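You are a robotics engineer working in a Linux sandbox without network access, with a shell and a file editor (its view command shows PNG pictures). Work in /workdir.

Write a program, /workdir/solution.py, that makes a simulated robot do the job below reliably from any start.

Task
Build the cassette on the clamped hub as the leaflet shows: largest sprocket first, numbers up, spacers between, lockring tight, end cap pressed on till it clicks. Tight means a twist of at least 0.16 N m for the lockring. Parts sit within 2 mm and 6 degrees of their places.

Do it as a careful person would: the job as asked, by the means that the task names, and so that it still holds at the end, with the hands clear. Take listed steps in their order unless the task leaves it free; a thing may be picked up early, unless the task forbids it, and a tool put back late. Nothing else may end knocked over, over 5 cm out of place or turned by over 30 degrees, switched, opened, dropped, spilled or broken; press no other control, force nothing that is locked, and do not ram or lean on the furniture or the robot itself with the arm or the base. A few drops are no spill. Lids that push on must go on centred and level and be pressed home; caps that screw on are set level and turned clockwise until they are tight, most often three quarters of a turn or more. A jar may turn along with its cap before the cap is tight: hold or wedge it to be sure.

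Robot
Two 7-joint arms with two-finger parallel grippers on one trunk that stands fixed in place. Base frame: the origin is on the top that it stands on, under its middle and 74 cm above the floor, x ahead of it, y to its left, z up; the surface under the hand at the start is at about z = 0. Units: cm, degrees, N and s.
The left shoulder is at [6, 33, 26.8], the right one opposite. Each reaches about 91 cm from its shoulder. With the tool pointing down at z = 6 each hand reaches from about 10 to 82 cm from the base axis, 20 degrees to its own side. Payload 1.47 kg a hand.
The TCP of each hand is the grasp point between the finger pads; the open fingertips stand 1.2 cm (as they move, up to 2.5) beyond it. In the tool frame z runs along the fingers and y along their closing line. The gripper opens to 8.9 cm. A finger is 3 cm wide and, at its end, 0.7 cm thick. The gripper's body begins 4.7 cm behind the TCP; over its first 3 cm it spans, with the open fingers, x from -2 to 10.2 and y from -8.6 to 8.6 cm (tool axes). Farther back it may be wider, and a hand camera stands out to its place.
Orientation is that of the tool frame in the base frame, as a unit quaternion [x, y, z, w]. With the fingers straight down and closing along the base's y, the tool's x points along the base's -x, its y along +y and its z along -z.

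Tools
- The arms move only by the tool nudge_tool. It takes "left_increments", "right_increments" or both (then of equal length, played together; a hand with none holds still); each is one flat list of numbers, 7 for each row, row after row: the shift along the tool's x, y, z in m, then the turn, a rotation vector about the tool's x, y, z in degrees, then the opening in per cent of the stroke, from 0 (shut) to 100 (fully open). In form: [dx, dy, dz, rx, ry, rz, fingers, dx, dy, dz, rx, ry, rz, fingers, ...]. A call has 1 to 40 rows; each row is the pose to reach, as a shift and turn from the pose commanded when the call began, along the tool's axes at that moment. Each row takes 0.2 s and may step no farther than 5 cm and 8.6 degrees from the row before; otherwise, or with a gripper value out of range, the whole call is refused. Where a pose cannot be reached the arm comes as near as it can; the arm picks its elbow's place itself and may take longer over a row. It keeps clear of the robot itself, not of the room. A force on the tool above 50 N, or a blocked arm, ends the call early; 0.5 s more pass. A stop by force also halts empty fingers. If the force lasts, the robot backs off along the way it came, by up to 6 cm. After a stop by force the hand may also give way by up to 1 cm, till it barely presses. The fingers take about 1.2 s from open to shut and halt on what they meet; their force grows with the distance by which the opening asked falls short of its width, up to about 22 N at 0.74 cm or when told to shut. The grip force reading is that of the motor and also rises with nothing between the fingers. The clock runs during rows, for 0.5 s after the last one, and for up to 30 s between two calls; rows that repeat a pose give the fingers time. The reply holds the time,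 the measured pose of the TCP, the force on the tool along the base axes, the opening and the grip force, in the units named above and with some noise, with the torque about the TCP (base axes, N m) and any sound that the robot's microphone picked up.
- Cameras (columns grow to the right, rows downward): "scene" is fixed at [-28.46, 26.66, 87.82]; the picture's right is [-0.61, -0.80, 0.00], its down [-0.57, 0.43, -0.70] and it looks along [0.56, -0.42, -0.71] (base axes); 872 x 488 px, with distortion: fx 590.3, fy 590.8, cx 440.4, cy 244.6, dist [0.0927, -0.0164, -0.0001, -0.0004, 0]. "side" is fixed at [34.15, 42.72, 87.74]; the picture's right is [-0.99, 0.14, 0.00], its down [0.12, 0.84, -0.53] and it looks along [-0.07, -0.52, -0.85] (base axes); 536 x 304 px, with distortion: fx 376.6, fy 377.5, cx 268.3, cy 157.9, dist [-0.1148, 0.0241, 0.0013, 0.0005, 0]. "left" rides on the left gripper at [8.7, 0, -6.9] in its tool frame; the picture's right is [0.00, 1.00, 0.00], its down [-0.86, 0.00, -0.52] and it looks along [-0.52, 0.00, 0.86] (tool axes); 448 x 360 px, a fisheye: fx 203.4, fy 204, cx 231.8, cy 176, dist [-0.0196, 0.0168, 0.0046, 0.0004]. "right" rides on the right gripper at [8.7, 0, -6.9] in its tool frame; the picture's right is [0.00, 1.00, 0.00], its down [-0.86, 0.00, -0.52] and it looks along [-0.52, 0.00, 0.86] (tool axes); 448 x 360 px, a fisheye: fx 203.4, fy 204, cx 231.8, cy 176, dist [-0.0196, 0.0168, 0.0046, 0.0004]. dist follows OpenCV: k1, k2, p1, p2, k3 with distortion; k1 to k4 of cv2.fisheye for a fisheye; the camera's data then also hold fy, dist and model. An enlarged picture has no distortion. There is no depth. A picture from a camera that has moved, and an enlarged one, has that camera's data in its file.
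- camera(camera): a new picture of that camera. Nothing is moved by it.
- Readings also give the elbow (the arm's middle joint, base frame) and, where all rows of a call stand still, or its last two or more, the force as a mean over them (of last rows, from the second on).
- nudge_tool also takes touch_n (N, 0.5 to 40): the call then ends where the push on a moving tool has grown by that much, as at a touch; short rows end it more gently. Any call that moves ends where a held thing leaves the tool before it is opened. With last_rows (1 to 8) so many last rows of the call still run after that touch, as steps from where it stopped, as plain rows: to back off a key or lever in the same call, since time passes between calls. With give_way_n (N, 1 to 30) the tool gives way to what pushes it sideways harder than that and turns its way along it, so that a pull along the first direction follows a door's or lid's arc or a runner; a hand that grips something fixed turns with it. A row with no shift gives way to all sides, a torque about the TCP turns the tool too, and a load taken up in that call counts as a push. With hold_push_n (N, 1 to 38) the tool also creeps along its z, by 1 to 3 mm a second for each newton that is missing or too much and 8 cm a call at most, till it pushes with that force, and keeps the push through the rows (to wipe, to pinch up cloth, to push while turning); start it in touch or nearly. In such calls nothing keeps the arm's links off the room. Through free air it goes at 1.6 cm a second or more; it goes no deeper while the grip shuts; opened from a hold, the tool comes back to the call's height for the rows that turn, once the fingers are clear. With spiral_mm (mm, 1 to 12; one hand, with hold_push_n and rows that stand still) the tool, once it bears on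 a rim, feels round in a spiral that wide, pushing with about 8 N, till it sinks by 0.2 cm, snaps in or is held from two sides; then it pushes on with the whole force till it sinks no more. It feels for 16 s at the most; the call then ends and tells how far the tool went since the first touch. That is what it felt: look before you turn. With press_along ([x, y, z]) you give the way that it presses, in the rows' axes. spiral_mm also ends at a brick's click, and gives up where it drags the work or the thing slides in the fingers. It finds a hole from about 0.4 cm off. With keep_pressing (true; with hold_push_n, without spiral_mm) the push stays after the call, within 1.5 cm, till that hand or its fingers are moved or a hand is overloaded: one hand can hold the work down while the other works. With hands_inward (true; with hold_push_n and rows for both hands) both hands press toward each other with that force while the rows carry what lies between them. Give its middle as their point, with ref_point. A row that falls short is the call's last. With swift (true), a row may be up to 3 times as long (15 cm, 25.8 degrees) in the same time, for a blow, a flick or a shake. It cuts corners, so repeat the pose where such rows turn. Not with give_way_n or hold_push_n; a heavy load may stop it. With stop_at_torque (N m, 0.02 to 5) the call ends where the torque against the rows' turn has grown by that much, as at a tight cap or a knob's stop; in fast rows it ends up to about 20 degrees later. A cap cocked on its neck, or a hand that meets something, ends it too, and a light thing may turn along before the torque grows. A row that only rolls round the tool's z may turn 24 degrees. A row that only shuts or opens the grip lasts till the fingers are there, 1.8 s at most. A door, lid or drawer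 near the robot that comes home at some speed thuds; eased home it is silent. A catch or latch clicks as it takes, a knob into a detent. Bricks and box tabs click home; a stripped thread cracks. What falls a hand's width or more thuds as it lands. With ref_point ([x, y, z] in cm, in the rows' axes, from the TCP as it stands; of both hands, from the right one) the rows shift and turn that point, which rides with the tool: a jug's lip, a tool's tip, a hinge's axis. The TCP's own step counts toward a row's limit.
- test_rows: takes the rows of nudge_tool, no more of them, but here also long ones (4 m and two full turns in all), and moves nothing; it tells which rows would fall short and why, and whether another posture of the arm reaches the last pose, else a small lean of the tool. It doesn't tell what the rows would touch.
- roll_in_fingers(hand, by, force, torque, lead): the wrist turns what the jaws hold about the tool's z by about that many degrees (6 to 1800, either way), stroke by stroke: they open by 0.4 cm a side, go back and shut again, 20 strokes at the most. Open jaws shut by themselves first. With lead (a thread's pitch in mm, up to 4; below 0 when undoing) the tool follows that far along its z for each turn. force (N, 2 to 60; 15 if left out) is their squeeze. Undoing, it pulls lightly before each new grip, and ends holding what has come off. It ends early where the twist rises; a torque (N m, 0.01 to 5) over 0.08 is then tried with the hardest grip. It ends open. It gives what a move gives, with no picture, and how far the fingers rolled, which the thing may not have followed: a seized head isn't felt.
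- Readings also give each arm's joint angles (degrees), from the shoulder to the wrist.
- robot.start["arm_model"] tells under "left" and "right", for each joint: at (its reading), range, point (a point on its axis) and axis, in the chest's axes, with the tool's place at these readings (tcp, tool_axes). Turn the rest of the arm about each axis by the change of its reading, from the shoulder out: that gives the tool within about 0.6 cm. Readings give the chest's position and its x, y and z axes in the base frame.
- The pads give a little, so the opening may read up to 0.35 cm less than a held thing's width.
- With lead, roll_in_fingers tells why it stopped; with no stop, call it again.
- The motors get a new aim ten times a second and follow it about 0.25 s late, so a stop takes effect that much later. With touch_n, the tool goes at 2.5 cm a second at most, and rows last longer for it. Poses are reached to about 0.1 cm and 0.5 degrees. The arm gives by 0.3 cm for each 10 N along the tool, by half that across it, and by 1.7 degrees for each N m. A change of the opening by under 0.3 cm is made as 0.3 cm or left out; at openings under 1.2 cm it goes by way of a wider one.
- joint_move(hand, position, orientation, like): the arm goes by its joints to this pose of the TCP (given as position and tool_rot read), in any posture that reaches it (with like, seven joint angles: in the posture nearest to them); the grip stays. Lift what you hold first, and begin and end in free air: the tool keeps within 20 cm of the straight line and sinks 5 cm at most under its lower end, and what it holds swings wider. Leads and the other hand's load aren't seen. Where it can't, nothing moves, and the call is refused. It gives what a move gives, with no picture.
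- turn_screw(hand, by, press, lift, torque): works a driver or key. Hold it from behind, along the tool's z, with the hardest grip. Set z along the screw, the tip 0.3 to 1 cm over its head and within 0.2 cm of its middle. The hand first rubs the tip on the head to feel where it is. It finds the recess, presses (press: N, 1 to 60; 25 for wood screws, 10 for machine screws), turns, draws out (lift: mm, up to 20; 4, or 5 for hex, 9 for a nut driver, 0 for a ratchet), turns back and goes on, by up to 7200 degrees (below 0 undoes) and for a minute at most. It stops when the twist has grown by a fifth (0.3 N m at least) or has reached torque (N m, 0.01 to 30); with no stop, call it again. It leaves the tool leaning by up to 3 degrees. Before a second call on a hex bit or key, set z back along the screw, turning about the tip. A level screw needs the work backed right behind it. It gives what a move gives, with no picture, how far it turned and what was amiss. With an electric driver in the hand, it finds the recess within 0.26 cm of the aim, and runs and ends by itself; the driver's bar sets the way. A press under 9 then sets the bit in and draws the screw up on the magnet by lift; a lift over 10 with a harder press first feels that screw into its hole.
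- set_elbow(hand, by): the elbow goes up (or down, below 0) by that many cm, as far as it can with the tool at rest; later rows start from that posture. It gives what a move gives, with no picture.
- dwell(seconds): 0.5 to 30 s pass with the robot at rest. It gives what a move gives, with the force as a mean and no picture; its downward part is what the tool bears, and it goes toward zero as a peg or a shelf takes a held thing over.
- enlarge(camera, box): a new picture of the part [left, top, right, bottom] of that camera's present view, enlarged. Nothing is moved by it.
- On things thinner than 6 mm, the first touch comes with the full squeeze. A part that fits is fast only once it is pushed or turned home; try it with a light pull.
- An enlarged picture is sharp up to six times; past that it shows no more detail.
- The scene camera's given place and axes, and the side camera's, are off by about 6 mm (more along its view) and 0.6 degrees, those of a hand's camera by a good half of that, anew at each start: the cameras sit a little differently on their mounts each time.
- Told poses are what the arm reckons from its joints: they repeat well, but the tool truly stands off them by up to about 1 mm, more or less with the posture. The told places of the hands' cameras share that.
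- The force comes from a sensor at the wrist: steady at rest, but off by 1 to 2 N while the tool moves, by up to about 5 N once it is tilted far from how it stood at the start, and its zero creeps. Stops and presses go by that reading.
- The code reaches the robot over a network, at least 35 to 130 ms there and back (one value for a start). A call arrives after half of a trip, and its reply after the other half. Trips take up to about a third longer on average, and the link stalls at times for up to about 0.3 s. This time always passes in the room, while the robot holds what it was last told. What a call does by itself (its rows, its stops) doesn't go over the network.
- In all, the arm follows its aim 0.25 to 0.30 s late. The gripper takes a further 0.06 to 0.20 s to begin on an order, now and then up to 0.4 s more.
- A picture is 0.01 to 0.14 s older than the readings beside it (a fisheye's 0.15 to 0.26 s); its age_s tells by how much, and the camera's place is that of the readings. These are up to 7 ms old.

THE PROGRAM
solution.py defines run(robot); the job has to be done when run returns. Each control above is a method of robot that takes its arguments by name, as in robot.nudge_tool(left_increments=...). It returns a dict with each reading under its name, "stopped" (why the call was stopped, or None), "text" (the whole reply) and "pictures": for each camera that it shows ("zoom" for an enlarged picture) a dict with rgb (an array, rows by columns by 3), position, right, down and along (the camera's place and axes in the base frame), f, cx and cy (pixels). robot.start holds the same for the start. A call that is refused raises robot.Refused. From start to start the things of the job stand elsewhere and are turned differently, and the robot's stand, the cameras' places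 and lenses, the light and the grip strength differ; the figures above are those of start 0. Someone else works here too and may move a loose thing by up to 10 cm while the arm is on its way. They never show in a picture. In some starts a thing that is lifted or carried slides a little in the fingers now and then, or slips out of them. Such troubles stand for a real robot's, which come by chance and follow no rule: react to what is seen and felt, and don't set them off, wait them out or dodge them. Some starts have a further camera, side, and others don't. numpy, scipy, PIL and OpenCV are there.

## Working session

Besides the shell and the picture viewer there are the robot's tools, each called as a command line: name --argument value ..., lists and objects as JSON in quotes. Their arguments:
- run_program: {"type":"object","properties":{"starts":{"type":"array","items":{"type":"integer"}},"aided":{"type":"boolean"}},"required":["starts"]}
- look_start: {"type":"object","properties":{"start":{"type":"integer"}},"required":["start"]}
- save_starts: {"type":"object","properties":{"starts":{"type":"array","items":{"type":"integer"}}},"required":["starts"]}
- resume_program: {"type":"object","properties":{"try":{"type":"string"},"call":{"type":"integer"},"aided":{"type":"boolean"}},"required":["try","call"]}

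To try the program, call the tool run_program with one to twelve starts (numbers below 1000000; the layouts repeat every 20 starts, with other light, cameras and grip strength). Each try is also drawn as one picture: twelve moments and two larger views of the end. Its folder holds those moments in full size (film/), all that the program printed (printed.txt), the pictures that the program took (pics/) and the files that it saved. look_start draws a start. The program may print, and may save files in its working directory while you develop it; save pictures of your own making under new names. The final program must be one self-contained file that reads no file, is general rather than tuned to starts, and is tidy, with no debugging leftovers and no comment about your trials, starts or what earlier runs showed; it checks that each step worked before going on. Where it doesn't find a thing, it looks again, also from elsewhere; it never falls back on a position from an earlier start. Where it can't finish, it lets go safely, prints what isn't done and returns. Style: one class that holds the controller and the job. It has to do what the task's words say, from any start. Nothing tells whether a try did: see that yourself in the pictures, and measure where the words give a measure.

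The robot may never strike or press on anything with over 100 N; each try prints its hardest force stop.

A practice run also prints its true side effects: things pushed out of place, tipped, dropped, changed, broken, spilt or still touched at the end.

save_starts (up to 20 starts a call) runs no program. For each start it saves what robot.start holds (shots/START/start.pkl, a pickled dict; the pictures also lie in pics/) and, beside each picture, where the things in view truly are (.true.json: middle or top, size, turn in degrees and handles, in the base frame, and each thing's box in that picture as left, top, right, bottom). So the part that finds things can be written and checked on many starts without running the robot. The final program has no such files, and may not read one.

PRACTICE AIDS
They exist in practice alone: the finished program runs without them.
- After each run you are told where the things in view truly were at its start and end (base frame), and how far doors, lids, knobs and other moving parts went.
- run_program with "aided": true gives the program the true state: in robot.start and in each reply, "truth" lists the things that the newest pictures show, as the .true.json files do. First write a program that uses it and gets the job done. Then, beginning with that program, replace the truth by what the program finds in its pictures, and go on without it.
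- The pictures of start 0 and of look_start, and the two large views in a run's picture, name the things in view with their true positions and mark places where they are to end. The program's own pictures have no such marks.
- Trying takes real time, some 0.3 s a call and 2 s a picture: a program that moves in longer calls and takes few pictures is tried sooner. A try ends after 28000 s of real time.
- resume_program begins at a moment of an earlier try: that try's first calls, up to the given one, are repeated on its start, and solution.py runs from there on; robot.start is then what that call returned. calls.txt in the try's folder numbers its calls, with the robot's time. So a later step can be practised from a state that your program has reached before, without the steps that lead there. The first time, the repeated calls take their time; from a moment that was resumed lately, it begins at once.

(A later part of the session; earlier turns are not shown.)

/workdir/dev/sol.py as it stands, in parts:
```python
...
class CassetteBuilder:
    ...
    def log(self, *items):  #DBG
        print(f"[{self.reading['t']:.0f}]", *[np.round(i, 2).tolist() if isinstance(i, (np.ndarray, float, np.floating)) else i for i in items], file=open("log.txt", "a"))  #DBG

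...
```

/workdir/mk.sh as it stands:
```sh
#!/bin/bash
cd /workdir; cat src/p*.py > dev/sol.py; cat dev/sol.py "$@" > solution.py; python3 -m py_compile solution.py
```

```bash
cd /workdir; ./mk.sh; awk '/STEP spoke guard/{f=1} /STEP 32/{exit} f' runs/054_start278/log.txt | grep -vE ' jm | route ' | cut -c1-210 | tail -62
```

```text
[162] TROUBLE spoke guard the left hand has lost its part
[162] ODD spoke guard[35.7,16.1,22.6]t1
[162] glide left [39.56, 26.39, 22.84] err [0.03, 0.02, -0.09] w 1.6 F [0.0, 0.1, 0.5]  []
[167] LOST right [28.45, 25.19, 33.53] 0.0 None 
[171] STEP spoke guard
[171] send {'left': 0, 'right': 0}
[171] glide left [25.55, 46.69, 44.29] err [0.01, 0.01, 0.02] w 8.88 F [-0.2, 0.1, 0.3]  []
[176] glide left [35.39, 28.56, 29.42] err [0.05, -0.04, 0.04] w 8.88 F [-0.2, 0.4, 0.5]  []
[177] glide left [35.39, 28.56, 29.42] err [0.05, -0.04, 0.03] w 8.88 F [-0.2, 0.3, 0.5]  []
[178] glide left [31.12, 31.02, 30.23] err [0.02, -0.01, -0.01] w 8.88 F [-0.1, 0.2, 0.7]  []
[179] glide left [37.82, 32.91, 28.96] err [0.06, -0.04, -0.02] w 8.88 F [-0.1, 0.4, 0.6]  []
[181] stray 0 [25.86, 19.92, 1.58] 3.3 0.94
[181] send {'left': 0, 'right': 0}
[181] glide left [37.82, 32.91, 28.96] err [0.05, -0.04, -0.02] w 8.88 F [-0.2, 0.3, 0.6]  []
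[201] glide left [28.09, 23.27, 17.13] err [0.06, -0.03, 0.03] w 8.88 F [-0.2, 0.2, 0.4]  []
[201] ease 0
[201] send {'left': 88, 'right': 5}
[205] glide right [25.55, -46.69, 44.29] err [-0.01, -0.03, -0.01] w 6.24 F [-0.1, 0.3, 0.0]  []
[212] glide right [21.43, 19.79, 12.66] err [-0.02, -0.02, 0.03] w 6.24 F [-0.1, 0.7, 0.2]  []
[214] edge 2.0 2.0 4.98
[214] glide right [21.66, 21.48, 6.67] err [0.02, 0.01, -0.05] w 6.24 F [0.1, 0.4, 0.2]  []
[215] lying 0 right (np.float64(157.5), -1, 15) [25.73, 19.87, 1.56] 2.38 0.8 True 0.0
[215] glide right [21.52, 21.42, 3.88] err [-0.02, 0.03, 0.0] w 6.24 F [0.1, 0.5, 0.0]  []
[217] glide right [21.63, 21.45, 6.68] err [-0.02, -0.02, -0.03] w 6.24 F [-0.1, 0.8, -0.2]  []
[218] glide right [21.52, 21.42, 3.88] err [0.01, -0.05, -0.04] w 6.24 F [-0.3, 0.3, 0.4]  []
[220] glide right [21.52, 21.42, 3.88] err [0.03, -0.04, 0.03] w 5.04 F [-0.1, 0.1, 0.5]  []
[222] glide right [21.52, 21.42, 4.88] err [0.01, -0.02, -0.04] w 5.04 F [-0.2, 0.5, -0.4]  []
[223] glide right [21.52, 21.42, 6.38] err [-0.04, -0.03, -0.01] w 5.04 F [0.0, 0.6, -0.6]  []
[225] glide right [21.6, 21.44, 12.88] err [0.03, -0.03, 0.0] w 5.04 F [-0.2, 0.4, -0.3]  []
[230] glide right [33.92, 11.91, 25.16] err [0.04, 0.02, 0.02] w 5.04 F [-0.5, 1.1, -0.2]  []
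[231] in hand 0 slide [-0.01, -0.1, 0.08] [0.25, 0.12, 0.35] 0.73
[231] glide left [25.55, 46.69, 44.29] err [0.01, -0.01, -0.0] w 1.88 F [-0.2, -0.2, 0.6]  []
[236] glide left [40.59, 29.25, 22.78] err [0.07, 0.01, 0.02] w 1.88 F [0.1, 0.2, 0.9]  []
[237] glide left [37.5, 20.73, 22.87] err [0.04, 0.03, -0.03] w 1.88 F [-0.3, 0.0, 0.7]  []
[241] glide left [37.5, 20.73, 22.87] err [0.04, 0.04, -0.07] w 0.2 F [0.0, -0.1, 0.6]  []
[243] glide right [33.92, 11.91, 25.16] err [0.03, 0.03, -0.02] w 5.83 F [-0.6, 0.8, 0.0]  []
[244] glide right [35.66, 11.3, 31.92] err [-0.01, -0.02, 0.0] w 5.83 F [-0.6, 0.6, 0.0]  []
[250] glide left [35.8, 21.11, 20.7] err [0.05, 0.01, 0.05] w 0.2 F [0.1, -0.4, 0.6]  []
[251] glide left [35.8, 21.11, 18.0] err [0.06, -0.05, 0.04] w 0.2 F [-0.3, -0.5, 0.7]  []
[252] glide right [25.55, -46.69, 44.29] err [0.06, 0.03, -0.04] w 8.88 F [-0.1, 0.5, 0.0]  []
[257] glide right [36.48, 12.2, 25.59] err [0.01, -0.02, -0.0] w 8.88 F [-0.1, 0.4, -0.2]  []
[258] in hand 0 slide [0.04, 0.08, -0.05] [0.05, 0.22, 0.17] 0.89
[258] feed 0 [0.09, 0.1, 17.43] 0.0
[258] glide left [35.74, 20.97, 17.9] err [0.07, -0.02, 0.02] w 0.2 F [-0.2, -0.5, 0.7]  []
[259] glide left [35.74, 20.97, 16.3] err [0.04, 0.0, -0.0] w 0.2 F [0.0, -0.3, 0.8]  []
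[260] in hand 0 slide [0.03, -0.01, -0.02] [-0.02, 0.01, 0.07] 0.9
[260] feed 0 [0.07, 0.02, 15.69] 0.0
[260] glide left [35.71, 20.95, 15.81] err [0.07, 0.01, 0.01] w 0.2 F [-0.1, -0.4, 0.7]  []
[262] glide left [35.71, 20.95, 14.41] err [0.04, -0.02, -0.01] w 0.2 F [-0.2, -0.4, 0.8]  []
[264] thread [0.04, -0.02, -0.01] 0.55
[264] thread [0.04, -0.02, -0.01] 0.55
[264] glide left [35.71, 20.95, 14.41] err [0.04, -0.02, 0.0] w 0.2 F [-0.2, -0.5, 0.8]  []
[265] glide left [35.71, 20.95, 14.41] err [0.04, -0.02, -0.01] w 0.79 F [-0.2, -0.4, 0.7]  []
[266] glide left [35.73, 26.56, 15.18] err [-0.02, -0.03, 0.02] w 0.79 F [-0.1, -0.4, 0.6]  []
[268] glide left [35.73, 26.56, 20.18] err [0.06, -0.02, -0.03] w 0.79 F [-0.1, -0.5, 0.8]  []
[271] glide right [36.48, 12.2, 25.59] err [0.0, -0.01, -0.01] w 5.47 F [0.2, 0.6, -0.1]  []
[274] glide right [35.81, 16.01, 22.0] err [-0.04, 0.01, 0.02] w 5.47 F [-0.3, 0.8, 0.2]  []
[275] glide right [35.81, 16.01, 18.19] err [0.01, -0.04, -0.02] w 5.47 F [-0.5, 0.9, 0.0]  []
[276] glide right [35.81, 16.01, 12.34] err [0.06, 0.08, 0.38] w 5.52 F [-0.3, 0.5, 0.8] stopped in row 16 (right hand): the force on the tool changed by as mu []
[280] press 10.52 0.02 None
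[280] glide right [35.87, 16.09, 20.0] err [-0.03, -0.06, -0.02] w 5.47 F [0.0, 1.0, 0.0]  []
[282] TRUTH step spoke guard:10.4
```

```bash
cd /workdir; grep -nE 'passed its limit|50 N|TROUBLE|ODD|DROP' runs/054_start281/log.txt | cut -c1-330; echo; grep -nE 'stray|TROUBLE|ODD|DROP' runs/054_start287/log.txt | cut -c1-200 | sed -n 1,40p
```

```text
68:[76] DROP top [40.35, -13.4, 20.86]
72:[80] TROUBLE spoke guard dropped
73:[80] ODD spoke guard[37.2,-13.5,8.4]t116
168:[211] DROP top [39.9, 34.63, 20.01]
172:[215] TROUBLE 32-tooth sprocket dropped
173:[215] ODD spoke guard[30.8,11.0,10.4]t180 thirty-two-to[46.7,34.8,1.3]t10
263:[335] DROP carry [21.86, -2.37, 14.18]
267:[339] TROUBLE spacer 1 dropped
268:[339] ODD spoke guard[30.8,11.0,10.4]t180  spacer[21.8,-4.1,1.6]t48
378:[473] DROP carry [40.43, 17.63, 21.4]
382:[477] TROUBLE spacer 2 dropped
383:[477] ODD spoke guard[30.8,11.0,10.4]t180  spacer[37.2,17.1,0.1]t180
421:[541] glide left [32.09, 11.52, 20.49] err [-0.31, -0.07, -2.63] w 1.2 F [0.3, -1.8, 0.1] stopped in row 4 (left hand): the force on the tool passed its limit a []
423:[542] TROUBLE spacer 2 the spacer does not show in the fingers
424:[542] ODD spoke guard[30.8,11.0,10.4]t180  spacer[30.8,11.0,14.0]t169
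425:[542] glide left [31.78, 11.45, 22.86] err [-0.06, -0.06, -4.82] w 1.2 F [0.2, -0.7, 0.0] stopped in row 3 (left hand): the force on the tool passed its limit a []
428:[543] jm left [26.85, 2.29, 27.1] [-16.87, -17.35, 53.64, 119.38, 30.22, 90.5, -153.35] dq 24.65 stopped (left hand): the force on the tool passed its limit at 66 N (the readings are from after the stop); the commanded pose is now the measured one

72:[85] DROP carry [44.38, -12.7, 41.27]
76:[90] TROUBLE spoke guard dropped
77:[90] ODD spoke guard[44.1,-3.2,2.4]t180
88:[103] stray 0 [44.2, -3.2, 2.54] 0.84 0.93
108:[141] TROUBLE spoke guard the left hand has lost its part
109:[141] ODD spoke guard[45.2,-0.9,2.1]t172
121:[159] stray 0 [45.37, -0.74, 2.37] 8.99 0.93
141:[199] TROUBLE spoke guard the left hand has lost its part
142:[199] ODD spoke guard[44.8,-2.0,2.0]t164
157:[220] stray 0 [44.88, -1.92, 2.18] 14.3 0.9
239:[350] DROP carry [43.61, 21.24, 29.17]
243:[355] TROUBLE 32-tooth sprocket dropped
244:[355] ODD spoke guard[35.7,16.0,10.4]t180 thirty-two-to[42.2,20.5,6.6]t98
254:[366] stray 1 [54.33, 6.92, 5.41] 61.55 0.1
262:[392] stray 1 [35.59, 16.71, 14.47] 15.38 0.09
270:[417] stray 1 [54.19, 5.93, 5.33] 59.94 0.09
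278:[445] stray 1 [55.61, 25.5, 7.46] 61.09 0.07
286:[468] stray 1 [32.11, 28.9, 2.86] 7.59 0.11
294:[494] stray 1 [30.6, 52.6, 2.1] 4.04 0.1
302:[518] stray 1 [25.86, -7.03, 2.47] 3.41 0.06
310:[542] stray 1 [36.6, -7.07, 6.12] 87.58 0.18
352:[597] TROUBLE 32-tooth sprocket the plate is not in its slot
353:[597] ODD spoke guard[35.7,16.0,10.4]t180 thirty-two-to[42.2,20.5,6.6]t98
364:[612] stray 1 [54.69, 6.29, 5.81] 60.55 0.12
372:[638] stray 1 [54.72, 0.11, 5.77] 60.49 0.07
380:[661] stray 1 [54.2, -2.56, 5.29] 61.06 0.08
388:[689] stray 1 [36.59, -8.35, 7.12] 85.89 0.19
396:[713] stray 1 [35.92, 15.96, 14.74] 0.8 0.09
404:[740] stray 1 [31.8, 28.75, 3.22] 5.85 0.11
412:[768] stray 1 [42.38, 20.49, 6.68] 82.18 0.3
420:[791] stray 1 [28.96, 54.11, 1.28] 16.94 0.12
466:[846] TROUBLE 32-tooth sprocket the plate is not in its slot
467:[846] ODD spoke guard[35.7,16.0,10.4]t180 thirty-two-to[42.2,20.5,6.6]t98
479:[866] stray 1 [54.64, 5.7, 5.72] 60.5 0.11
487:[890] stray 1 [53.94, 0.32, 5.23] 62.13 0.07
495:[913] stray 1 [54.83, -1.14, 6.16] 58.51 0.08
503:[938] stray 1 [36.47, -9.97, 8.87] 88.19 0.11
511:[962] stray 1 [36.93, 16.06, 14.42] 17.66 0.09
519:[988] stray 1 [31.87, 28.9, 2.84] 1.11 0.1
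527:[1015] stray 1 [42.4, 20.71, 6.62] 83.3 0.28
```

```bash
cd /workdir; awk '/STEP 32/{f=1} /STEP spacer 1/{exit} f' runs/054_start278/log.txt | grep -vE ' jm | route |send|ease' | cut -c1-210 | head -70; grep -E 'ODD|TRUTH' runs/054_start278/log.txt | cut -c1-250
```

```text
[282] STEP 32-tooth sprocket
[287] glide left [25.55, 46.69, 44.29] err [0.06, 0.01, -0.01] w 1.88 F [-0.5, 0.0, 0.3]  []
[290] glide left [48.41, 41.69, 20.51] err [0.04, 0.01, -0.01] w 1.88 F [-0.6, 0.0, 0.5]  []
[291] hold 1 left (10, 1)
[291] standing 1 [41.77, 39.64, 7.31] [-0.08, 0.07, 0.02] [0.0, -0.03, 0.11] [-0.11, 0.1, 0.0] 0.79
[291] glide left [41.62, 41.5, 17.79] err [0.04, -0.03, 0.01] w 1.88 F [-0.5, -0.2, 0.2]  []
[293] glide left [41.58, 40.47, 11.98] err [0.03, -0.03, 0.06] w 1.88 F [-0.5, -0.3, 0.3]  []
[296] glide left [41.58, 40.47, 11.98] err [0.03, -0.02, 0.06] w 0.16 F [-0.5, -0.3, 0.4]  []
[298] glide left [41.58, 40.47, 12.98] err [0.03, -0.03, -0.02] w 0.16 F [-0.6, -0.1, -0.9]  []
[299] glide left [41.58, 40.47, 14.48] err [0.01, -0.02, -0.0] w 0.16 F [-0.4, -0.3, -1.1]  []
[300] glide left [41.62, 41.43, 19.9] err [0.04, 0.0, 0.04] w 0.16 F [-0.6, -0.3, -1.0]  []
[304] DROP carry [41.81, 21.33, 34.77]
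[304] glide left [41.69, 21.45, 34.77] err [0.04, -0.04, -0.02] w 0.16 F [-0.3, -0.6, -0.6]  []
[305] glide left [41.69, 21.45, 34.77] err [0.04, -0.04, -0.02] w 1.4 F [-0.3, -0.5, 0.5]  ['heard: thud']
[306] glide left [41.69, 21.45, 34.77] err [0.04, -0.04, -0.02] w 1.4 F [-0.4, -0.4, 0.5]  []
[308] TROUBLE 32-tooth sprocket dropped
[308] ODD thirty-two-to[46.5,18.1,1.5]t12  spacer[32.1,28.4,2.7]t20
[310] STEP 32-tooth sprocket
[310] glide left [25.55, 46.69, 44.29] err [0.02, -0.02, -0.03] w 8.88 F [-0.6, -0.1, 0.3]  []
[315] glide left [47.44, 25.22, 29.65] err [-0.04, 0.03, -0.03] w 8.88 F [-0.7, 0.0, 0.5]  []
[316] glide left [47.44, 25.22, 29.65] err [-0.04, 0.03, -0.02] w 8.88 F [-0.5, 0.0, 0.5]  []
[317] glide left [42.6, 26.08, 30.57] err [-0.01, 0.07, -0.05] w 8.88 F [-0.7, -0.2, 0.5]  []
[318] glide left [48.28, 30.15, 29.49] err [-0.0, -0.03, 0.05] w 8.88 F [-0.6, 0.1, 0.3]  []
[321] stray 1 [46.59, 18.29, 1.62] 12.01 0.76
[321] glide left [48.28, 30.15, 29.49] err [-0.0, -0.01, 0.04] w 8.88 F [-0.6, 0.0, 0.6]  []
[343] glide left [46.87, 21.6, 17.34] err [-0.01, 0.01, 0.02] w 8.88 F [-0.6, -0.3, 0.7]  []
[343] number 1 0.05999999865889549
[348] glide right [25.55, -46.69, 44.29] err [0.05, -0.02, -0.04] w 5.88 F [-0.6, 0.5, -0.3]  []
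[354] glide right [48.34, 21.14, 12.6] err [-0.02, 0.01, 0.03] w 5.88 F [0.0, 0.5, -0.2]  []
[356] edge 153.0 122.0 155.93
[356] glide right [46.83, 22.15, 6.59] err [-0.01, -0.01, 0.0] w 5.88 F [-0.1, 1.0, 0.0]  []
[357] lying 1 right (np.float64(298.125), 1, 25) [46.51, 18.14, 1.49] 12.33 0.55 True 0.0
[357] glide right [47.42, 22.06, 3.85] err [0.01, 0.04, -0.05] w 5.88 F [-0.4, 0.2, 0.1]  []
[359] glide right [46.83, 22.04, 6.58] err [-0.03, 0.04, -0.0] w 5.88 F [0.1, 0.5, -0.3]  []
[360] glide right [47.42, 22.06, 3.85] err [-0.0, 0.01, -0.04] w 5.88 F [-0.5, 0.9, -0.2]  []
[362] glide right [47.42, 22.06, 3.85] err [-0.0, 0.0, 0.03] w 5.04 F [0.0, 0.6, 0.6]  []
[364] glide right [47.42, 22.06, 4.85] err [0.02, -0.01, -0.02] w 5.04 F [0.0, 0.6, -1.0]  []
[366] glide right [47.42, 22.06, 6.35] err [0.02, 0.01, -0.03] w 5.04 F [-0.4, 0.5, -1.3]  []
[367] glide right [47.0, 22.04, 12.8] err [-0.01, 0.07, 0.02] w 5.04 F [-0.3, 0.4, -0.9]  []
[374] glide right [36.5, 11.95, 25.07] err [0.03, 0.05, -0.03] w 5.04 F [-0.2, -0.4, -1.0]  []
[375] in hand 1 slide [-0.02, -0.02, 0.11] [0.91, 0.21, 0.11] 0.66
[375] glide left [25.55, 46.69, 44.29] err [0.06, -0.02, -0.01] w 1.88 F [-0.4, -0.1, 0.6]  []
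[380] glide left [36.99, 29.78, 23.04] err [0.02, -0.03, 0.0] w 1.88 F [-0.1, -0.2, 0.8]  []
[381] glide left [36.24, 20.85, 22.92] err [0.0, 0.03, 0.0] w 1.88 F [-0.3, 0.0, 0.7]  []
[386] glide left [36.24, 20.85, 22.92] err [0.0, 0.03, -0.01] w 0.16 F [-0.4, -0.3, 0.8]  []
[387] glide right [36.5, 11.95, 25.07] err [0.03, 0.06, -0.02] w 5.88 F [-0.3, -0.2, 0.3]  []
[388] glide right [33.58, 11.44, 31.41] err [-0.04, -0.01, 0.01] w 5.88 F [-0.1, 0.0, 0.0]  []
[394] glide left [36.62, 20.77, 20.41] err [-0.02, -0.03, 0.01] w 0.16 F [-0.2, -0.2, 0.5]  []
[395] glide left [36.62, 20.77, 17.71] err [0.01, -0.01, -0.03] w 0.16 F [-0.3, -0.6, 0.6]  []
[396] glide right [25.55, -46.69, 44.29] err [-0.02, -0.0, 0.01] w 8.88 F [-0.1, 0.4, 0.0]  []
[402] glide right [31.94, 16.01, 25.59] err [-0.03, 0.02, -0.06] w 8.88 F [0.2, -0.2, 0.3]  []
[404] in hand 1 slide [-0.0, 0.05, 0.04] [0.65, 0.12, 0.3] 0.58
[404] feed 1 [-0.03, 0.01, 17.33] 2.57
[404] glide left [36.43, 20.77, 17.66] err [-0.01, 0.01, -0.04] w 0.16 F [-0.3, -0.5, 0.7]  []
[405] glide left [36.43, 20.77, 16.06] err [-0.03, -0.01, 0.01] w 0.16 F [-0.4, -0.6, 0.7]  []
[407] in hand 1 slide [0.01, -0.04, 0.03] [0.2, -0.03, 0.02] 0.6
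[407] feed 1 [-0.02, -0.02, 15.66] -0.08
[407] glide left [36.43, 20.78, 15.61] err [-0.04, -0.02, 0.02] w 0.16 F [-0.3, -0.5, 0.6]  []
[408] glide left [36.43, 20.78, 14.21] err [-0.03, -0.02, 0.01] w 0.16 F [-0.4, -0.6, 0.6]  []
[410] thread [-0.01, -0.02, 0.01] 0.55
[410] thread [-0.01, -0.02, 0.01] 0.55
[410] glide left [36.43, 20.78, 14.21] err [-0.03, -0.02, 0.02] w 0.16 F [-0.4, -0.5, 0.5]  []
[411] glide left [36.43, 20.78, 14.21] err [-0.03, -0.02, -0.02] w 0.84 F [-0.3, -0.4, -1.4]  []
[412] glide left [37.13, 26.27, 14.69] err [-0.01, 0.04, 0.05] w 0.79 F [-0.2, -0.7, 0.5]  []
[414] glide left [37.13, 26.27, 19.69] err [-0.03, 0.01, 0.08] w 0.79 F [-0.1, -0.6, 0.5]  []
[418] glide right [31.94, 16.01, 25.59] err [-0.04, 0.02, -0.04] w 3.89 F [0.1, -0.2, 0.3]  []
[421] glide right [35.81, 16.01, 22.0] err [-0.05, -0.03, 0.01] w 3.89 F [-0.1, 0.3, -0.1]  []
[422] glide right [35.81, 16.01, 18.41] err [0.0, -0.01, -0.02] w 3.89 F [-0.2, 0.5, 0.3]  []
[423] glide right [35.81, 16.01, 13.03] err [0.05, 0.04, 0.37] w 3.89 F [-0.1, 0.1, 1.3] stopped in row 15 (right hand): the force on the tool changed by as mu []
[426] press 10.98 0.01 None
[85] ODD spoke guard[54.0,-8.2,0.1]t0
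[162] ODD spoke guard[35.7,16.1,22.6]t1
[282] TRUTH step spoke guard:10.4
[308] ODD thirty-two-to[46.5,18.1,1.5]t12  spacer[32.1,28.4,2.7]t20
[428] TRUTH step thirty-two:10.9
[441] ODD spoke guard[29.9,2.8,3.0]t180  spacer[32.1,28.4,2.7]t20
[520] ODD spoke guard[29.9,2.8,3.0]t180  spacer[41.4,28.6,2.2]t33
[572] TRUTH step thirty-two:10.9 spacer:11.1
[639] ODD spoke guard[29.9,2.8,3.0]t180  spacer[45.2,28.3,2.6]t28
[698] ODD spoke guard[29.9,2.8,3.0]t180  spacer[45.2,28.3,2.6]t28
[731] ODD spoke guard[29.9,2.8,3.0]t180  spacer[45.2,28.3,2.6]t28
[780] TRUTH step thirty-two:10.9 spacer:11.1 twenty-eight:11.3 spacer:11.5
```

```bash
cd /workdir; sed -n 384,440p runs/054_start281/log.txt | cut -c1-250
```

```text
[477] jm left [25.55, 46.69, 44.29] [-35.0, -40.0, 0.0, 115.0, 0.0, 105.0, 16.8] dq 1.0 None
[479] STEP spacer 2
[479] send {'left': 0, 'right': 0}
[479] glide left [25.55, 46.69, 44.29] err [0.0, -0.02, 0.02] w 8.89 F [0.5, -0.4, 0.1]  []
[481] jm left [41.11, 16.42, 18.95] [-10.79, -23.15, 41.96, 144.07, -1.06, 46.77, 49.59] dq 0.24 None
[483] glide left [41.11, 16.42, 18.95] err [0.03, -0.01, 0.02] w 8.89 F [0.7, -0.7, 0.2]  []
[484] glide left [41.11, 16.42, 18.95] err [0.03, -0.01, 0.02] w 8.89 F [0.6, -0.6, 0.1]  []
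[485] glide left [42.3, 13.15, 18.62] err [0.02, -0.05, 0.03] w 8.89 F [0.6, -0.6, 0.2]  []
[486] glide left [37.96, 15.18, 19.84] err [0.01, -0.01, 0.02] w 8.89 F [0.6, -0.5, 0.1]  []
[488] stray spacer [37.26, 17.0, 0.15] 0.7 0.9300000071525574
[488] ease 0
[488] send {'left': 397, 'right': 635}
[488] glide left [37.96, 15.18, 19.84] err [0.02, -0.01, 0.02] w 5.07 F [0.8, -0.6, -0.1]  []
[498] route left 3.5 17 3
[498] jm left [43.67, 34.83, 22.48] [-51.4, -10.2, 40.86, 124.22, 15.18, 77.05, -93.77] dq 5.1 None
[503] jm left [38.37, 23.29, 8.2] [-63.78, 5.08, 56.78, 147.3, 48.15, 56.57, -143.58] dq 3.18 None
[505] glide left [38.37, 23.29, 8.2] err [0.0, -0.0, 0.02] w 5.07 F [1.0, -0.7, -0.2]  []
[505] glide left [37.87, 20.51, 5.37] err [-0.0, -0.06, -0.02] w 5.07 F [1.1, -0.8, -0.1]  []
[507] take spacer left 45 260 [37.27, 17.09, 0.4] [0.01, 0.09, 0.25] 0.71
[507] glide left [37.89, 20.59, 5.37] err [-0.05, 0.02, -0.01] w 5.07 F [1.2, -0.8, 0.0]  []
[508] glide left [37.4, 17.81, 2.54] err [0.04, 0.08, 0.12] w 5.07 F [0.8, -0.3, 0.5] stopped in row 3 (left hand): the force on the tool changed by as much []
[510] glide left [37.44, 17.89, 2.66] err [0.02, 0.04, 0.09] w 4.08 F [0.4, -0.3, 3.9]  []
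[512] glide left [37.4, 17.81, 3.54] err [-0.01, 0.03, -0.06] w 4.08 F [1.1, -0.7, -0.3]  []
[513] glide left [37.4, 17.81, 4.04] err [0.0, -0.01, -0.08] w 4.08 F [1.1, -0.6, 0.0]  []
[514] glide left [37.89, 20.59, 6.87] err [-0.01, 0.05, -0.01] w 4.08 F [1.1, -0.6, -0.2]  []
[516] route left 3.5 17 3
[516] jm left [37.04, 10.65, 24.28] [-59.1, 0.3, 74.13, 119.4, 33.4, 89.12, -150.03] dq 11.4 None
[517] jm left [31.59, 11.16, 22.75] [-48.31, 1.48, 69.1, 121.2, 26.49, 94.46, -145.47] dq 4.6 None
[518] glide left [31.59, 11.16, 22.75] err [0.02, 0.02, 0.05] w 4.08 F [-0.1, -0.4, 0.0]  []
[519] glide left [31.59, 11.16, 20.25] err [-0.03, 0.0, 0.04] w 4.08 F [-0.3, -0.4, 0.2]  []
[520] in hand spacer slide [-0.17, -0.12, 0.43] [-8.47, -4.34] 0.76
[520] stack [-0.02, 0.05, 0.12] 0.26
[520] glide left [32.09, 11.52, 17.69] err [-0.01, -0.01, 0.02] w 4.08 F [-0.2, -0.5, 0.3]  []
[522] glide left [32.09, 11.52, 13.73] err [0.09, -0.04, 3.08] w 3.56 F [0.7, -1.6, 0.7] stopped in row 7 (left hand): the force on the tool changed by as much []
[523] thread [0.1, -0.06, 3.08] 0.6
[523] glide left [32.18, 11.48, 16.81] err [0.0, 0.0, 0.01] w 3.56 F [5.5, 1.3, 5.7]  []
[541] thread [0.13, -0.06, 3.08] 0.6
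[541] glide left [32.09, 11.52, 20.49] err [-0.31, -0.07, -2.63] w 1.2 F [0.3, -1.8, 0.1] stopped in row 4 (left hand): the force on the tool passed its limit a []
[542] in hand spacer slide [-0.59, -0.02, -0.26] [27.49, 8.2] 0.19
[542] TROUBLE spacer 2 the spacer does not show in the fingers
[542] ODD spoke guard[30.8,11.0,10.4]t180  spacer[30.8,11.0,14.0]t169
[542] glide left [31.78, 11.45, 22.86] err [-0.06, -0.06, -4.82] w 1.2 F [0.2, -0.7, 0.0] stopped in row 3 (left hand): the force on the tool passed its limit a []
[543] lifted clear
[543] route left 3.5 17 3
[543] jm left [26.85, 2.29, 27.1] [-16.87, -17.35, 53.64, 119.38, 30.22, 90.5, -153.35] dq 24.65 stopped (left hand): the force on the tool passed its limit at 66 N (the readings are from after the stop); the commanded pose is now the measured one
[545] glide left [35.21, 12.04, 22.92] err [-0.72, -0.14, -1.0] w 0.0 F [-0.8, -0.3, 0.1] stopped in row 4 (left hand): the held thing left the tool; the comman []
[546] LOST left [34.49, 11.9, 21.92] 0.0 stopped in row 4 (left hand): the held thing left the tool; the commanded pose is now the measured one heard: thudheard: thud
[546] STEP spacer 2
[546] send {'left': 0, 'right': 0}
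[546] glide left [34.49, 11.9, 21.92] err [0.01, -0.02, 0.03] w 8.89 F [-0.4, -0.5, 0.2]  []
[548] jm left [40.49, 15.28, 17.47] [-35.5, 9.01, 46.13, 122.71, 26.81, 77.81, -115.57] dq 0.53 None
[549] glide left [40.49, 15.28, 17.47] err [0.04, 0.01, -0.0] w 8.89 F [0.3, -0.4, 0.0]  []
[550] glide left [40.49, 15.28, 17.47] err [0.04, 0.01, -0.0] w 8.89 F [0.3, -0.5, 0.0]  []
[551] glide left [37.55, 16.98, 18.3] err [0.05, -0.02, -0.01] w 8.89 F [0.3, -0.2, 0.0]  []
[552] glide left [42.13, 18.34, 17.01] err [0.02, -0.01, -0.01] w 8.89 F [0.4, -0.5, 0.2]  []
[554] stray spacer [35.07, -0.1, 2.25] 2.41 0.550000011920929
[554] send {'left': 0, 'right': 0}
```

```bash
cd /workdir; python3 - <<'E'
import re,glob
# width changes while holding: sequences of glide lines after a close
import collections
out=[]
for d in sorted(glob.glob('runs/05[0-4]_*')):
    L=open(d+'/log.txt').read().splitlines(); step=None
    prev={}
    for l in L:
        if 'STEP' in l: step=l.split('STEP')[1].strip()
        m=re.match(r'\[(\d+)\] glide (\w+) \[(.*?)\] err .*? w ([\d.-]+) F',l)
        if m:
            t,h,p,w=m.groups(); w=float(w)
            if h in prev and prev[h][0]!=p and 0.1<prev[h][1]-w<3.5: out.append((d[5:],t,step,h,prev[h][1],w))
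            prev[h]=(p,w)
for o in out: print(*o)
E
grep -h 'LOST' runs/05[0-3]_*/log.txt | cut -c1-150; grep -c . /dev/null; grep -H 'TROUBLE' runs/05[0-3]_*/log.txt | sed 's/runs.//; s/.log.txt:/ /' | cut -c1-110 | awk '{k=$1; c[k]++; if(c[k]<=2) print}'
```

```text
050_start277 57 None left 5.05 4.64
050_start277 69 None left 5.02 4.6
050_start277 80 None left 5.02 4.6
050_start277 84 None left 4.64 4.07
050_start277 91 None left 4.98 4.56
050_start277 105 None left 4.98 4.56
050_start277 119 None left 4.98 4.56
050_start277 125 None left 3.12 3.0
050_start277 133 None left 5.02 4.6
050_start277 144 None left 3.15 3.0
050_start277 152 None left 5.02 4.6
050_start277 155 None left 4.6 3.08
050_start277 164 None left 5.02 4.6
050_start277 168 None left 4.6 4.03
050_start277 169 None left 4.03 3.88
050_start277 176 None left 5.02 4.6
050_start277 178 None left 4.6 3.0
050_start277 186 None left 5.02 4.6
050_start277 189 None left 4.6 3.0
050_start277 197 None left 5.02 4.6
050_start282 52 None left 5.01 4.59
050_start282 54 None left 4.59 3.0
050_start282 62 None left 5.01 4.59
050_start282 65 None left 4.59 3.92
050_start282 73 None left 5.01 4.59
050_start282 85 None left 5.01 4.59
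050_start282 98 None left 5.01 4.59
050_start282 101 None left 4.59 3.95
050_start282 109 None left 5.01 4.59
050_start282 113 None left 4.59 3.0
050_start282 124 None left 5.01 4.59
050_start282 126 None left 4.59 3.89
050_start282 135 None left 5.01 4.59
050_start282 148 None left 5.01 4.59
050_start282 162 None left 5.04 4.65
050_start282 166 None left 4.65 2.69
050_start282 176 None left 5.01 4.59
050_start282 192 None left 4.96 4.56
050_start282 195 None left 4.56 2.97
051_start282 52 None left 5.01 4.59
051_start282 55 None left 4.59 4.12
051_start282 64 None left 5.01 4.59
051_start282 78 None left 5.04 4.65
051_start282 92 None left 5.01 4.59
051_start282 96 None left 4.59 4.12
051_start282 104 None left 5.01 4.59
051_start282 108 None left 4.59 4.09
051_start282 117 None left 4.96 4.56
051_start282 121 None left 4.56 4.12
051_start282 129 None left 5.01 4.59
051_start282 143 None left 5.04 4.65
051_start282 158 None left 5.01 4.59
051_start282 161 None left 4.59 4.12
051_start282 170 None left 5.04 4.56
051_start282 174 None left 4.56 4.12
051_start282 182 None left 5.01 4.59
051_start282 186 None left 4.59 4.12
051_start282 193 None left 5.04 4.56
051_start282 197 None left 4.56 4.12
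051_start283 53 None left 4.99 4.61
051_start283 57 None left 4.61 4.15
051_start283 65 None left 4.99 4.61
051_start283 78 None left 4.99 4.61
051_start283 81 None left 4.64 4.15
051_start283 93 None left 4.99 4.61
051_start283 106 None left 5.05 4.64
051_start283 109 None left 4.64 4.12
051_start283 118 None left 4.99 4.61
051_start283 121 None left 4.64 4.15
051_start283 122 None left 4.15 3.04
051_start283 130 None left 5.05 4.93
051_start283 131 None left 4.93 4.64
051_start283 137 None left 4.64 4.12
051_start283 149 None left 4.99 4.61
051_start283 153 None left 4.61 4.12
051_start283 161 None left 4.99 4.61
051_start283 174 None left 5.05 4.64
051_start283 177 None left 4.64 4.12
051_start283 186 None left 5.05 4.55
051_start283 190 None left 4.55 4.12
051_start283 202 None left 4.99 4.61
052_start288 239 28-tooth sprocket right 0.91 0.8
052_start288 323 25-tooth sprocket right 0.94 0.8
052_start288 373 22-tooth sprocket left 3.85 1.85
052_start288 406 22-tooth sprocket left 0.94 0.8
052_start289 198 28-tooth sprocket right 3.93 1.92
052_start289 287 25-tooth sprocket left 3.84 1.84
052_start290 370 22-tooth sprocket left 3.92 1.84
052_start290 468 20-tooth sprocket right 3.92 1.92
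052_start291 308 25-tooth sprocket left 0.96 0.8
052_start291 405 22-tooth sprocket left 0.93 0.8
052_start291 830 12-tooth sprocket left 3.87 1.89
052_start292 272 28-tooth sprocket right 3.92 1.93
052_start293 629 18-tooth sprocket right 3.91 1.9
052_start293 716 16-tooth sprocket left 3.84 1.84
052_start293 893 12-tooth sprocket right 3.88 1.87
052_start295 209 28-tooth sprocket right 3.87 1.89
052_start295 746 14-tooth sprocket right 5.04 1.92
052_start296 197 28-tooth sprocket right 3.93 1.92
052_start296 530 18-tooth sprocket left 3.93 1.92
052_start296 1164 end cap left 0.21 0.0
052_start297 660 25-tooth sprocket right 0.92 0.79
052_start297 876 18-tooth sprocket left 3.93 1.85
052_start297 1665 16-tooth sprocket right 8.88 8.42
052_start297 1848 12-tooth sprocket right 5.02 1.91
052_start297 2100 12-tooth sprocket left 8.88 6.8
052_start298 236 28-tooth sprocket left 0.96 0.81
052_start298 323 25-tooth sprocket left 0.96 0.81
052_start298 405 22-tooth sprocket left 0.93 0.81
052_start298 719 14-tooth sprocket right 3.89 1.89
052_start299 275 25-tooth sprocket right 3.84 1.84
052_start299 310 25-tooth sprocket right 0.97 0.8
052_start299 513 18-tooth sprocket right 3.91 1.92
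052_start299 1108 end cap left 0.4 0.0
053_start300 155 32-tooth sprocket left 0.96 0.8
053_start300 214 28-tooth sprocket right 3.92 1.93
053_start300 251 28-tooth sprocket right 0.96 0.8
053_start300 567 18-tooth sprocket right 3.92 1.93
053_start300 673 16-tooth sprocket left 3.92 1.93
053_start300 774 14-tooth sprocket right 3.88 1.88
053_start300 876 12-tooth sprocket left 3.88 1.88
053_start300 878 12-tooth sprocket right 5.0 1.93
053_start300 1245 end cap left 0.2 0.0
053_start301 236 28-tooth sprocket left 0.95 0.79
053_start301 322 25-tooth sprocket left 0.95 0.79
053_start301 818 12-tooth sprocket left 3.89 1.87
053_start301 1177 end cap right 0.2 0.0
053_start302 212 28-tooth sprocket right 3.92 1.92
053_start302 322 25-tooth sprocket left 3.84 1.84
053_start302 561 18-tooth sprocket right 3.84 1.84
053_start302 1150 end cap left 0.4 0.0
053_start303 317 25-tooth sprocket left 0.94 0.8
053_start303 534 18-tooth sprocket right 3.88 1.89
053_start303 625 16-tooth sprocket left 3.85 1.85
053_start303 1151 end cap left 0.35 0.21
053_start304 155 32-tooth sprocket left 0.94 0.79
053_start304 241 28-tooth sprocket left 0.97 0.79
053_start304 936 lockring right 3.82 3.71
053_start305 107 spoke guard right 5.47 4.56
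053_start305 130 spoke guard right 5.47 4.56
053_start305 139 spoke guard right 5.51 4.73
053_start305 250 28-tooth sprocket right 3.91 1.9
053_start305 871 12-tooth sprocket left 3.88 1.87
053_start305 1262 end cap left 0.37 0.14
053_start306 558 18-tooth sprocket left 3.93 1.91
053_start306 1156 end cap right 0.36 0.0
053_start307 693 16-tooth sprocket left 3.91 1.92
053_start308 318 25-tooth sprocket right 0.93 0.81
053_start308 794 12-tooth sprocket right 3.88 1.89
053_start308 1120 end cap left 0.25 0.0
053_start309 105 spoke guard left 5.5 4.95
053_start309 297 28-tooth sprocket right 3.98 3.43
053_start309 456 22-tooth sprocket left 0.94 0.82
053_start309 593 18-tooth sprocket right 3.94 1.91
053_start309 694 16-tooth sprocket left 3.86 1.87
053_start310 366 22-tooth sprocket left 3.92 1.92
053_start310 721 14-tooth sprocket right 3.89 1.89
053_start310 812 12-tooth sprocket left 3.89 1.89
053_start310 1133 end cap left 0.37 0.0
053_start311 168 32-tooth sprocket left 0.95 0.79
053_start311 310 25-tooth sprocket left 3.92 1.93
053_start311 1179 end cap left 0.2 0.0
054_start276 119 spoke guard right 8.88 6.29
054_start276 463 28-tooth sprocket right 3.91 1.92
054_start277 263 32-tooth sprocket left 5.17 4.9
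054_start277 699 spacer 2 right 5.32 5.05
054_start280 285 32-tooth sprocket left 5.15 4.87
054_start281 510 spacer 2 left 5.07 4.08
054_start281 522 spacer 2 left 4.08 3.56
054_start281 541 spacer 2 left 3.56 1.2
054_start281 545 spacer 2 left 1.2 0.0
054_start282 129 spoke guard right 8.88 6.27
054_start283 294 32-tooth sprocket right 2.2 1.59
054_start283 541 spacer 1 right 5.63 5.13
054_start283 626 28-tooth sprocket right 0.93 0.81
054_start283 688 spacer 2 right 5.31 4.99
054_start284 381 spacer 1 left 5.07 4.12
054_start285 318 32-tooth sprocket left 1.02 0.8
054_start285 420 28-tooth sprocket right 3.9 1.92
054_start285 582 spacer 2 right 5.31 4.99
054_start286 514 spacer 1 left 5.08 4.12
054_start286 680 spacer 2 right 5.32 5.04
[855] LOST left [15.21, 24.47, 6.26] 0.0 stopped in row 3 (left hand): the held thing left the tool; the commanded pose is now the measured one 
[904] LOST right [13.58, 11.1, 2.89] 0.0 None 
0
052_start289 [855] TROUBLE spacer 8 the left hand has lost its part
052_start289 [888] TROUBLE spacer 8 the spacer is not where it was seen
052_start290 [895] TROUBLE lockring the fingers met something on their way to the part
052_start292 [74] TROUBLE spoke guard the fingers closed on something else
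052_start292 [276] TROUBLE 28-tooth sprocket the plate is not in its slot
052_start297 [66] TROUBLE spoke guard the plate is not in its slot
052_start297 [322] TROUBLE 28-tooth sprocket the plate is not in its slot
053_start301 [904] TROUBLE lockring the right hand has lost its part
053_start305 [1215] TROUBLE end cap the end cap is not where it was seen
053_start307 [940] TROUBLE spacer 8 the spacer does not go home
```

```bash
cd /workdir; grep -hE '\] stray [0-9]' runs/04[4-9]_*/log.txt runs/05*/log.txt | awk '{print $NF}' | python3 -c "
import sys,numpy as np
v=np.array([float(x) for x in sys.stdin]); print(np.histogram(v,np.arange(0,1.01,.04)))"; grep -HE '\] stray [0-9].* 0\.(2[0-9]?|3[0-3]?)$' runs/04[4-9]_*/log.txt runs/05*/log.txt | sed 's/runs.//; s/.log.txt:/ /' | head -40; cat src/p8b_astray.py | sed -n 1,25p; grep -n "def stray_plate" -A18 src/p8b_astray.py
```

```text
(array([  0,  16,  88, 108,  76,  21,   3,  10,   5,   5,   0,   4,  10,
         9,   6,   3,   5,  13,  15,  23,  15,   4,  18,  35,   0]), array([0.  , 0.04, 0.08, 0.12, 0.16, 0.2 , 0.24, 0.28, 0.32, 0.36, 0.4 ,
       0.44, 0.48, 0.52, 0.56, 0.6 , 0.64, 0.68, 0.72, 0.76, 0.8 , 0.84,
       0.88, 0.92, 0.96, 1.  ]))
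045_start244 [182] stray 0 [55.83, 8.54, 6.6] 59.49 0.25
045_start244 [262] stray 0 [55.84, 8.43, 6.96] 59.99 0.22
047_start277 [333] stray 1 [38.69, 24.73, 7.91] 91.05 0.22
047_start277 [962] stray 5 [30.77, 1.02, 12.55] 1.49 0.23
047_start281 [172] stray 1 [32.43, 19.11, 7.05] 69.17 0.3
047_start281 [977] stray 7 [31.52, 11.11, 14.73] 30.64 0.2
047_start281 [998] stray 7 [31.17, 10.91, 13.65] 2.85 0.22
047_start283 [847] stray 5 [22.79, -29.17, 4.63] 90.03 0.33
047_start285 [83] stray 0 [37.79, -37.55, 7.88] 89.14 0.3
047_start287 [295] stray 2 [36.86, -9.51, 6.34] 87.18 0.3
047_start287 [364] stray 2 [36.67, -9.5, 7.21] 87.05 0.29
049_start277 [76] stray 0 [6.04, -33.76, 0.78] 5.34 0.21
049_start277 [128] stray 0 [5.76, -33.76, 1.48] 13.04 0.2
049_start284 [182] stray 0 [4.8, 33.52, 0.74] 9.87 0.21
049_start287 [98] stray 0 [53.52, -1.01, 6.31] 61.43 0.28
052_start297 [450] stray 2 [30.48, -21.33, 6.06] 90.75 0.29
052_start297 [991] stray 6 [30.86, 1.18, 13.11] 6.88 0.21
052_start297 [1099] stray 6 [24.61, 24.96, 5.11] 82.04 0.29
052_start297 [1199] stray 6 [30.79, 1.2, 12.99] 2.16 0.23
052_start297 [1394] stray 7 [49.2, 11.95, 2.51] 65.07 0.21
052_start297 [1428] stray 7 [22.45, 34.86, 0.85] 15.78 0.22
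052_start297 [1446] stray 7 [22.27, 34.18, 1.72] 8.07 0.2
052_start297 [1482] stray 7 [29.84, 0.73, 15.11] 31.77 0.23
052_start297 [1522] stray 7 [25.85, -20.82, 4.13] 90.72 0.33
052_start297 [1579] stray 7 [25.75, -21.11, 4.81] 90.06 0.31
052_start297 [1931] stray 9 [21.5, 34.95, 3.21] 13.9 0.27
052_start297 [1964] stray 9 [19.91, 14.92, 1.93] 70.77 0.22
052_start297 [1982] stray 9 [30.77, 0.97, 14.07] 9.11 0.22
052_start297 [1999] stray 9 [-0.58, 4.13, 4.17] 64.33 0.32
054_start279 [213] stray 0 [21.34, 6.4, 3.18] 23.3 0.2
054_start279 [676] stray 0 [34.12, -14.86, 2.48] 2.2 0.2
054_start279 [2163] stray 0 [31.23, 3.22, 0.42] 6.57 0.2
054_start286 [101] stray 0 [55.4, 12.66, 5.86] 61.3 0.23
054_start287 [768] stray 1 [42.38, 20.49, 6.68] 82.18 0.3
054_start287 [1015] stray 1 [42.4, 20.71, 6.62] 83.3 0.28
054_start287 [1609] stray 1 [36.74, -7.22, 6.18] 89.45 0.24
054_start287 [2207] stray 1 [36.83, -6.79, 6.46] 86.08 0.2

    # ------------------------------------------------------------------ finding dropped parts

    def search(self, height):
        """Pictures in threes for depth: first of the place where a part went missing, then of the whole bench."""
        missed = self.hub if self.missed is None else self.missed
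        bench = [self.hub + (x, y, 0) for x in (5, -10) for y in (-20, 0, 20)]
        bench.sort(key=lambda place: np.linalg.norm(place - missed))
        for place, aside in [(missed, (7, 0)), (missed, (-12, 0))] + [(place, (0, 0)) for place in bench]:
            eye, target = level(place[:2] + aside, height), level(place, 3)
            poses = [self.camera_pose(eye, target, b) for b in range(0, 360, 20)]
            steps = np.array([ORIGIN, *CAMERA_AXES.T[:2]]) * height / 8
            tracks = [[(p + axes @ step, axes) for step in steps] for p, axes in poses]
            try:
                hand, n = self.send(tracks, STROKE)
            except RuntimeError:
                continue
            pictures = []
            for pose in tracks[n]:
                self.glide(hand, [pose], rest=2)
                pictures.append(self.wide_snap(hand, target, height / 2))
            yield pictures

    def relief(self, pictures):
        """The height of what each edge pixel of the first picture shows, from how it shifts in the others."""
97:    def stray_plate(self, k):
98-        """The middle and axes of a plate that may lie or stand anywhere; both None if it is not found."""
99-        for pictures in self.search(40):
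100-            found = [(ORIGIN, LEVEL, 0)]
101-            guesses = list(self.hoops(pictures, PLATES[k][1] - 0.3 * (k > 0), 1.8))
102-            for middle, axes in guesses + axle_poses(k, self.hub, LEVEL, 60, [17]):
103-                shape = plate_edges(k, self.eye(pictures[0], middle, axes))
104-                middle, axes, _ = self.locate(pictures[0], shape, middle, axes, EITHER, 0.5, 180, range(6), (3, 2))
105-                edges = shape @ axes.T + middle
106-                if edges[..., 2].min() > -0.8:
107-                    found.append((middle, axes, np.mean([self.agreement(picture, edges) for picture in pictures])))
108-            middle, axes, share = max(found, key=share_of)
109-            self.log('stray', k, middle, np.degrees(np.arccos(axes[2, 2])), share)  #DBG
110-            if share > 0.33:
111-                return middle, axes
112-        return None, None
113-
114-    def stray_spacer(self):
115-        """The middle of the top and the axes of a spacer that is off its peg or askew on it; None if none is found."""
```

```bash
cd /workdir; grep -n "def take_in" -A13 src/p4_move.py; grep -n "def let_go" -A22 src/p4_move.py; grep -n "def back_off" -A6 src/p4_move.py; grep -n "def fit_plate" -A18 src/p9_plate.py; grep -n "def twist_held" -A14 src/pa_ring.py;  grep -n "fingers rolled" -B4 -A12 src/pa_ring.py; head -5 runs/053_start300/calls.txt | cut -c1-200
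```

```text
16:    def take_in(self, hand, reply, goal=None):
17-        """Keeps the readings of a move, checks that a held part is still there and tells whether the goal was met."""
18-        self.reading = reply
19-        self.heard += "".join(line for line in reply["text"].splitlines() if line.startswith("heard"))
20-        arrived = goal is not None and not reply["stopped"] and "out of reach" not in reply["text"]
21-        self.aim[hand] = goal if arrived else self.pose(hand)
22-        if not self.opening[hand] and (self.width(hand) < 0.04 or "left the tool" in (reply["stopped"] or "")):
23-            self.opening[hand], self.load[hand], self.missed = 1.6, NO_LOAD, self.pose(hand)[0]
24-            self.log('LOST', hand, self.pose(hand)[0], self.width(hand), reply['stopped'], self.heard[-30:])  #DBG
25-            raise RuntimeError(f"the {hand} hand has lost its part")
26-        return arrived
27-
28-    def hop(self, hand, q):
29-        """One straight move of the joints, made only if its way is free; tells whether the arm got to that posture."""
144:    def let_go(self, hand, opening):
145-        self.grip(hand, opening)
146-        self.load[hand] = NO_LOAD
147-        self.source.pop(hand, None)
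148-
149-    def close_on(self, hand, grasp, least, most, slack=0.4):
150-        """Moves in gently to within slack of a pose, and grips a part whose width lies between two limits."""
151-        opening = self.opening[hand]
152-        self.glide(hand, [grasp], touch_n=5)
153-        if np.linalg.norm(self.pose(hand)[0] - grasp[0]) > slack:
154-            raise RuntimeError("the fingers met something on their way to the part")
155-        self.grip(hand, 0)
156-        if not least < self.width(hand) < most:
157-            self.grip(hand, opening)
158-            raise RuntimeError("the fingers closed on something else")
159-
160-    def pick(self, hand, track, *limits):
161-        """Follows a track (view, approach, grasp, lift, away) and takes a part."""
162-        self.glide(hand, track[1:2])
163-        (grasp, axes), opening, unloaded = track[2], self.opening[hand], self.force(hand)[2]
164-        self.close_on(hand, track[2], *limits)
165-        self.source[hand] = track, opening
166-        for lift in (grasp + UP, track[3][0]):
208:    def back_off(self, hand):
209-        """Draws a hand back along its fingers if it is near to anything."""
210-        if self.clearance(hand, self.joints(hand))[0] < 2:
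211-            self.shift(hand, -6 * self.aim[hand][1][:, 2], step=1.5)
356:    def fit_plate(self, k):
357-        middle, plate = (None, None) if k in self.racked or k in self.stacked else self.stray_plate(k)
358-        if plate is not None and np.linalg.norm((middle - self.hub)[:2]) < 1.7:
359-            self.stacked[k] = bearing_of(plate[:, 0])
360-        hand = self.nearer_hand()
361-        if k not in self.stacked:
362-            giver, offset, held = self.fetch_plate(k, middle, plate)
363-            self.go(giver, *self.feeds(giver, k, np.sign(held[1, 2]), held))
364-            hand = OTHER[giver]
365-            if k < FIRST_SMALL:
366-                self.feed_plate(k, giver, offset, held)
367-            else:
368-                self.lower_plate(k, hand, *self.hand_over(k, giver, offset, held))
369-        self.seat_plate(hand, k)
370-
371-    def nearer_hand(self):
372-        return min(HANDS, key=lambda hand: np.linalg.norm(self.pose(hand)[0] - self.hub))
175:    def twist_held(self, hand):
176-        """The twist in N m that the gripped lockring bears when the fingers try to turn it on."""
177-        self.grip(hand, 0)
178-        slack, twists = self.reading[hand + "_moment"][2], []
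179-        for _ in range(4):
180-            p, axes = self.aim[hand]
181-            self.glide(hand, [(p, turn(UP, -2) @ axes)], spin=1, rest=2)
182-            twists.append(self.reading[hand + "_moment"][2] - slack)
183-        self.grip(hand, 5.2)
184-        self.log('twists', np.array(twists))  #DBG
185-        return np.median(twists)
186-
187-    def lockring_there(self, hand):
188-        """Whether jaws that stand open round the lockring's place meet it when they close."""
189-        self.grip(hand, 2.8)
210-                self.placed.remove("lockring")
211-                raise RuntimeError("the lockring is not on the hub")
212-            reply = self.robot.roll_in_fingers(hand=hand, by=720, lead=1.0, torque=0.22)
213-            self.take_in(hand, reply)
214:            self.log('roll', reply['fingers rolled'], reply['stopped'], reply['text'].split('strokes')[1][:150], self.pose(hand)[0])  #DBG
215-            axes = upright(bearing_of(self.aim[hand][1][:, 0]))
216:            if reply["fingers rolled"] < 715 or n == 4:
217-                self.glide(hand, [(tips + UP * finger_reach(3.8), axes)], opening=5.2, touch_n=5)
218-                if self.twist_held(hand) > 0.185:
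219-                    break
220-        else:
221-            raise RuntimeError("the lockring does not come tight")
222-        self.shift(hand, 4 * UP)
223-        if self.press(hand, LOCKRING_TIGHT, 2.5) > 0.2:
224-            raise RuntimeError("the lockring is tight but not down on the sprockets")
225-
226-    def fit_cap(self):
227-        hand = self.nearer_hand()
228-        if "end cap" not in self.placed:
1 0.8 s nudge_tool
2 1.7 s nudge_tool
3 4.6 s joint_move
4 6.1 s joint_move
5 6.9 s nudge_tool
```

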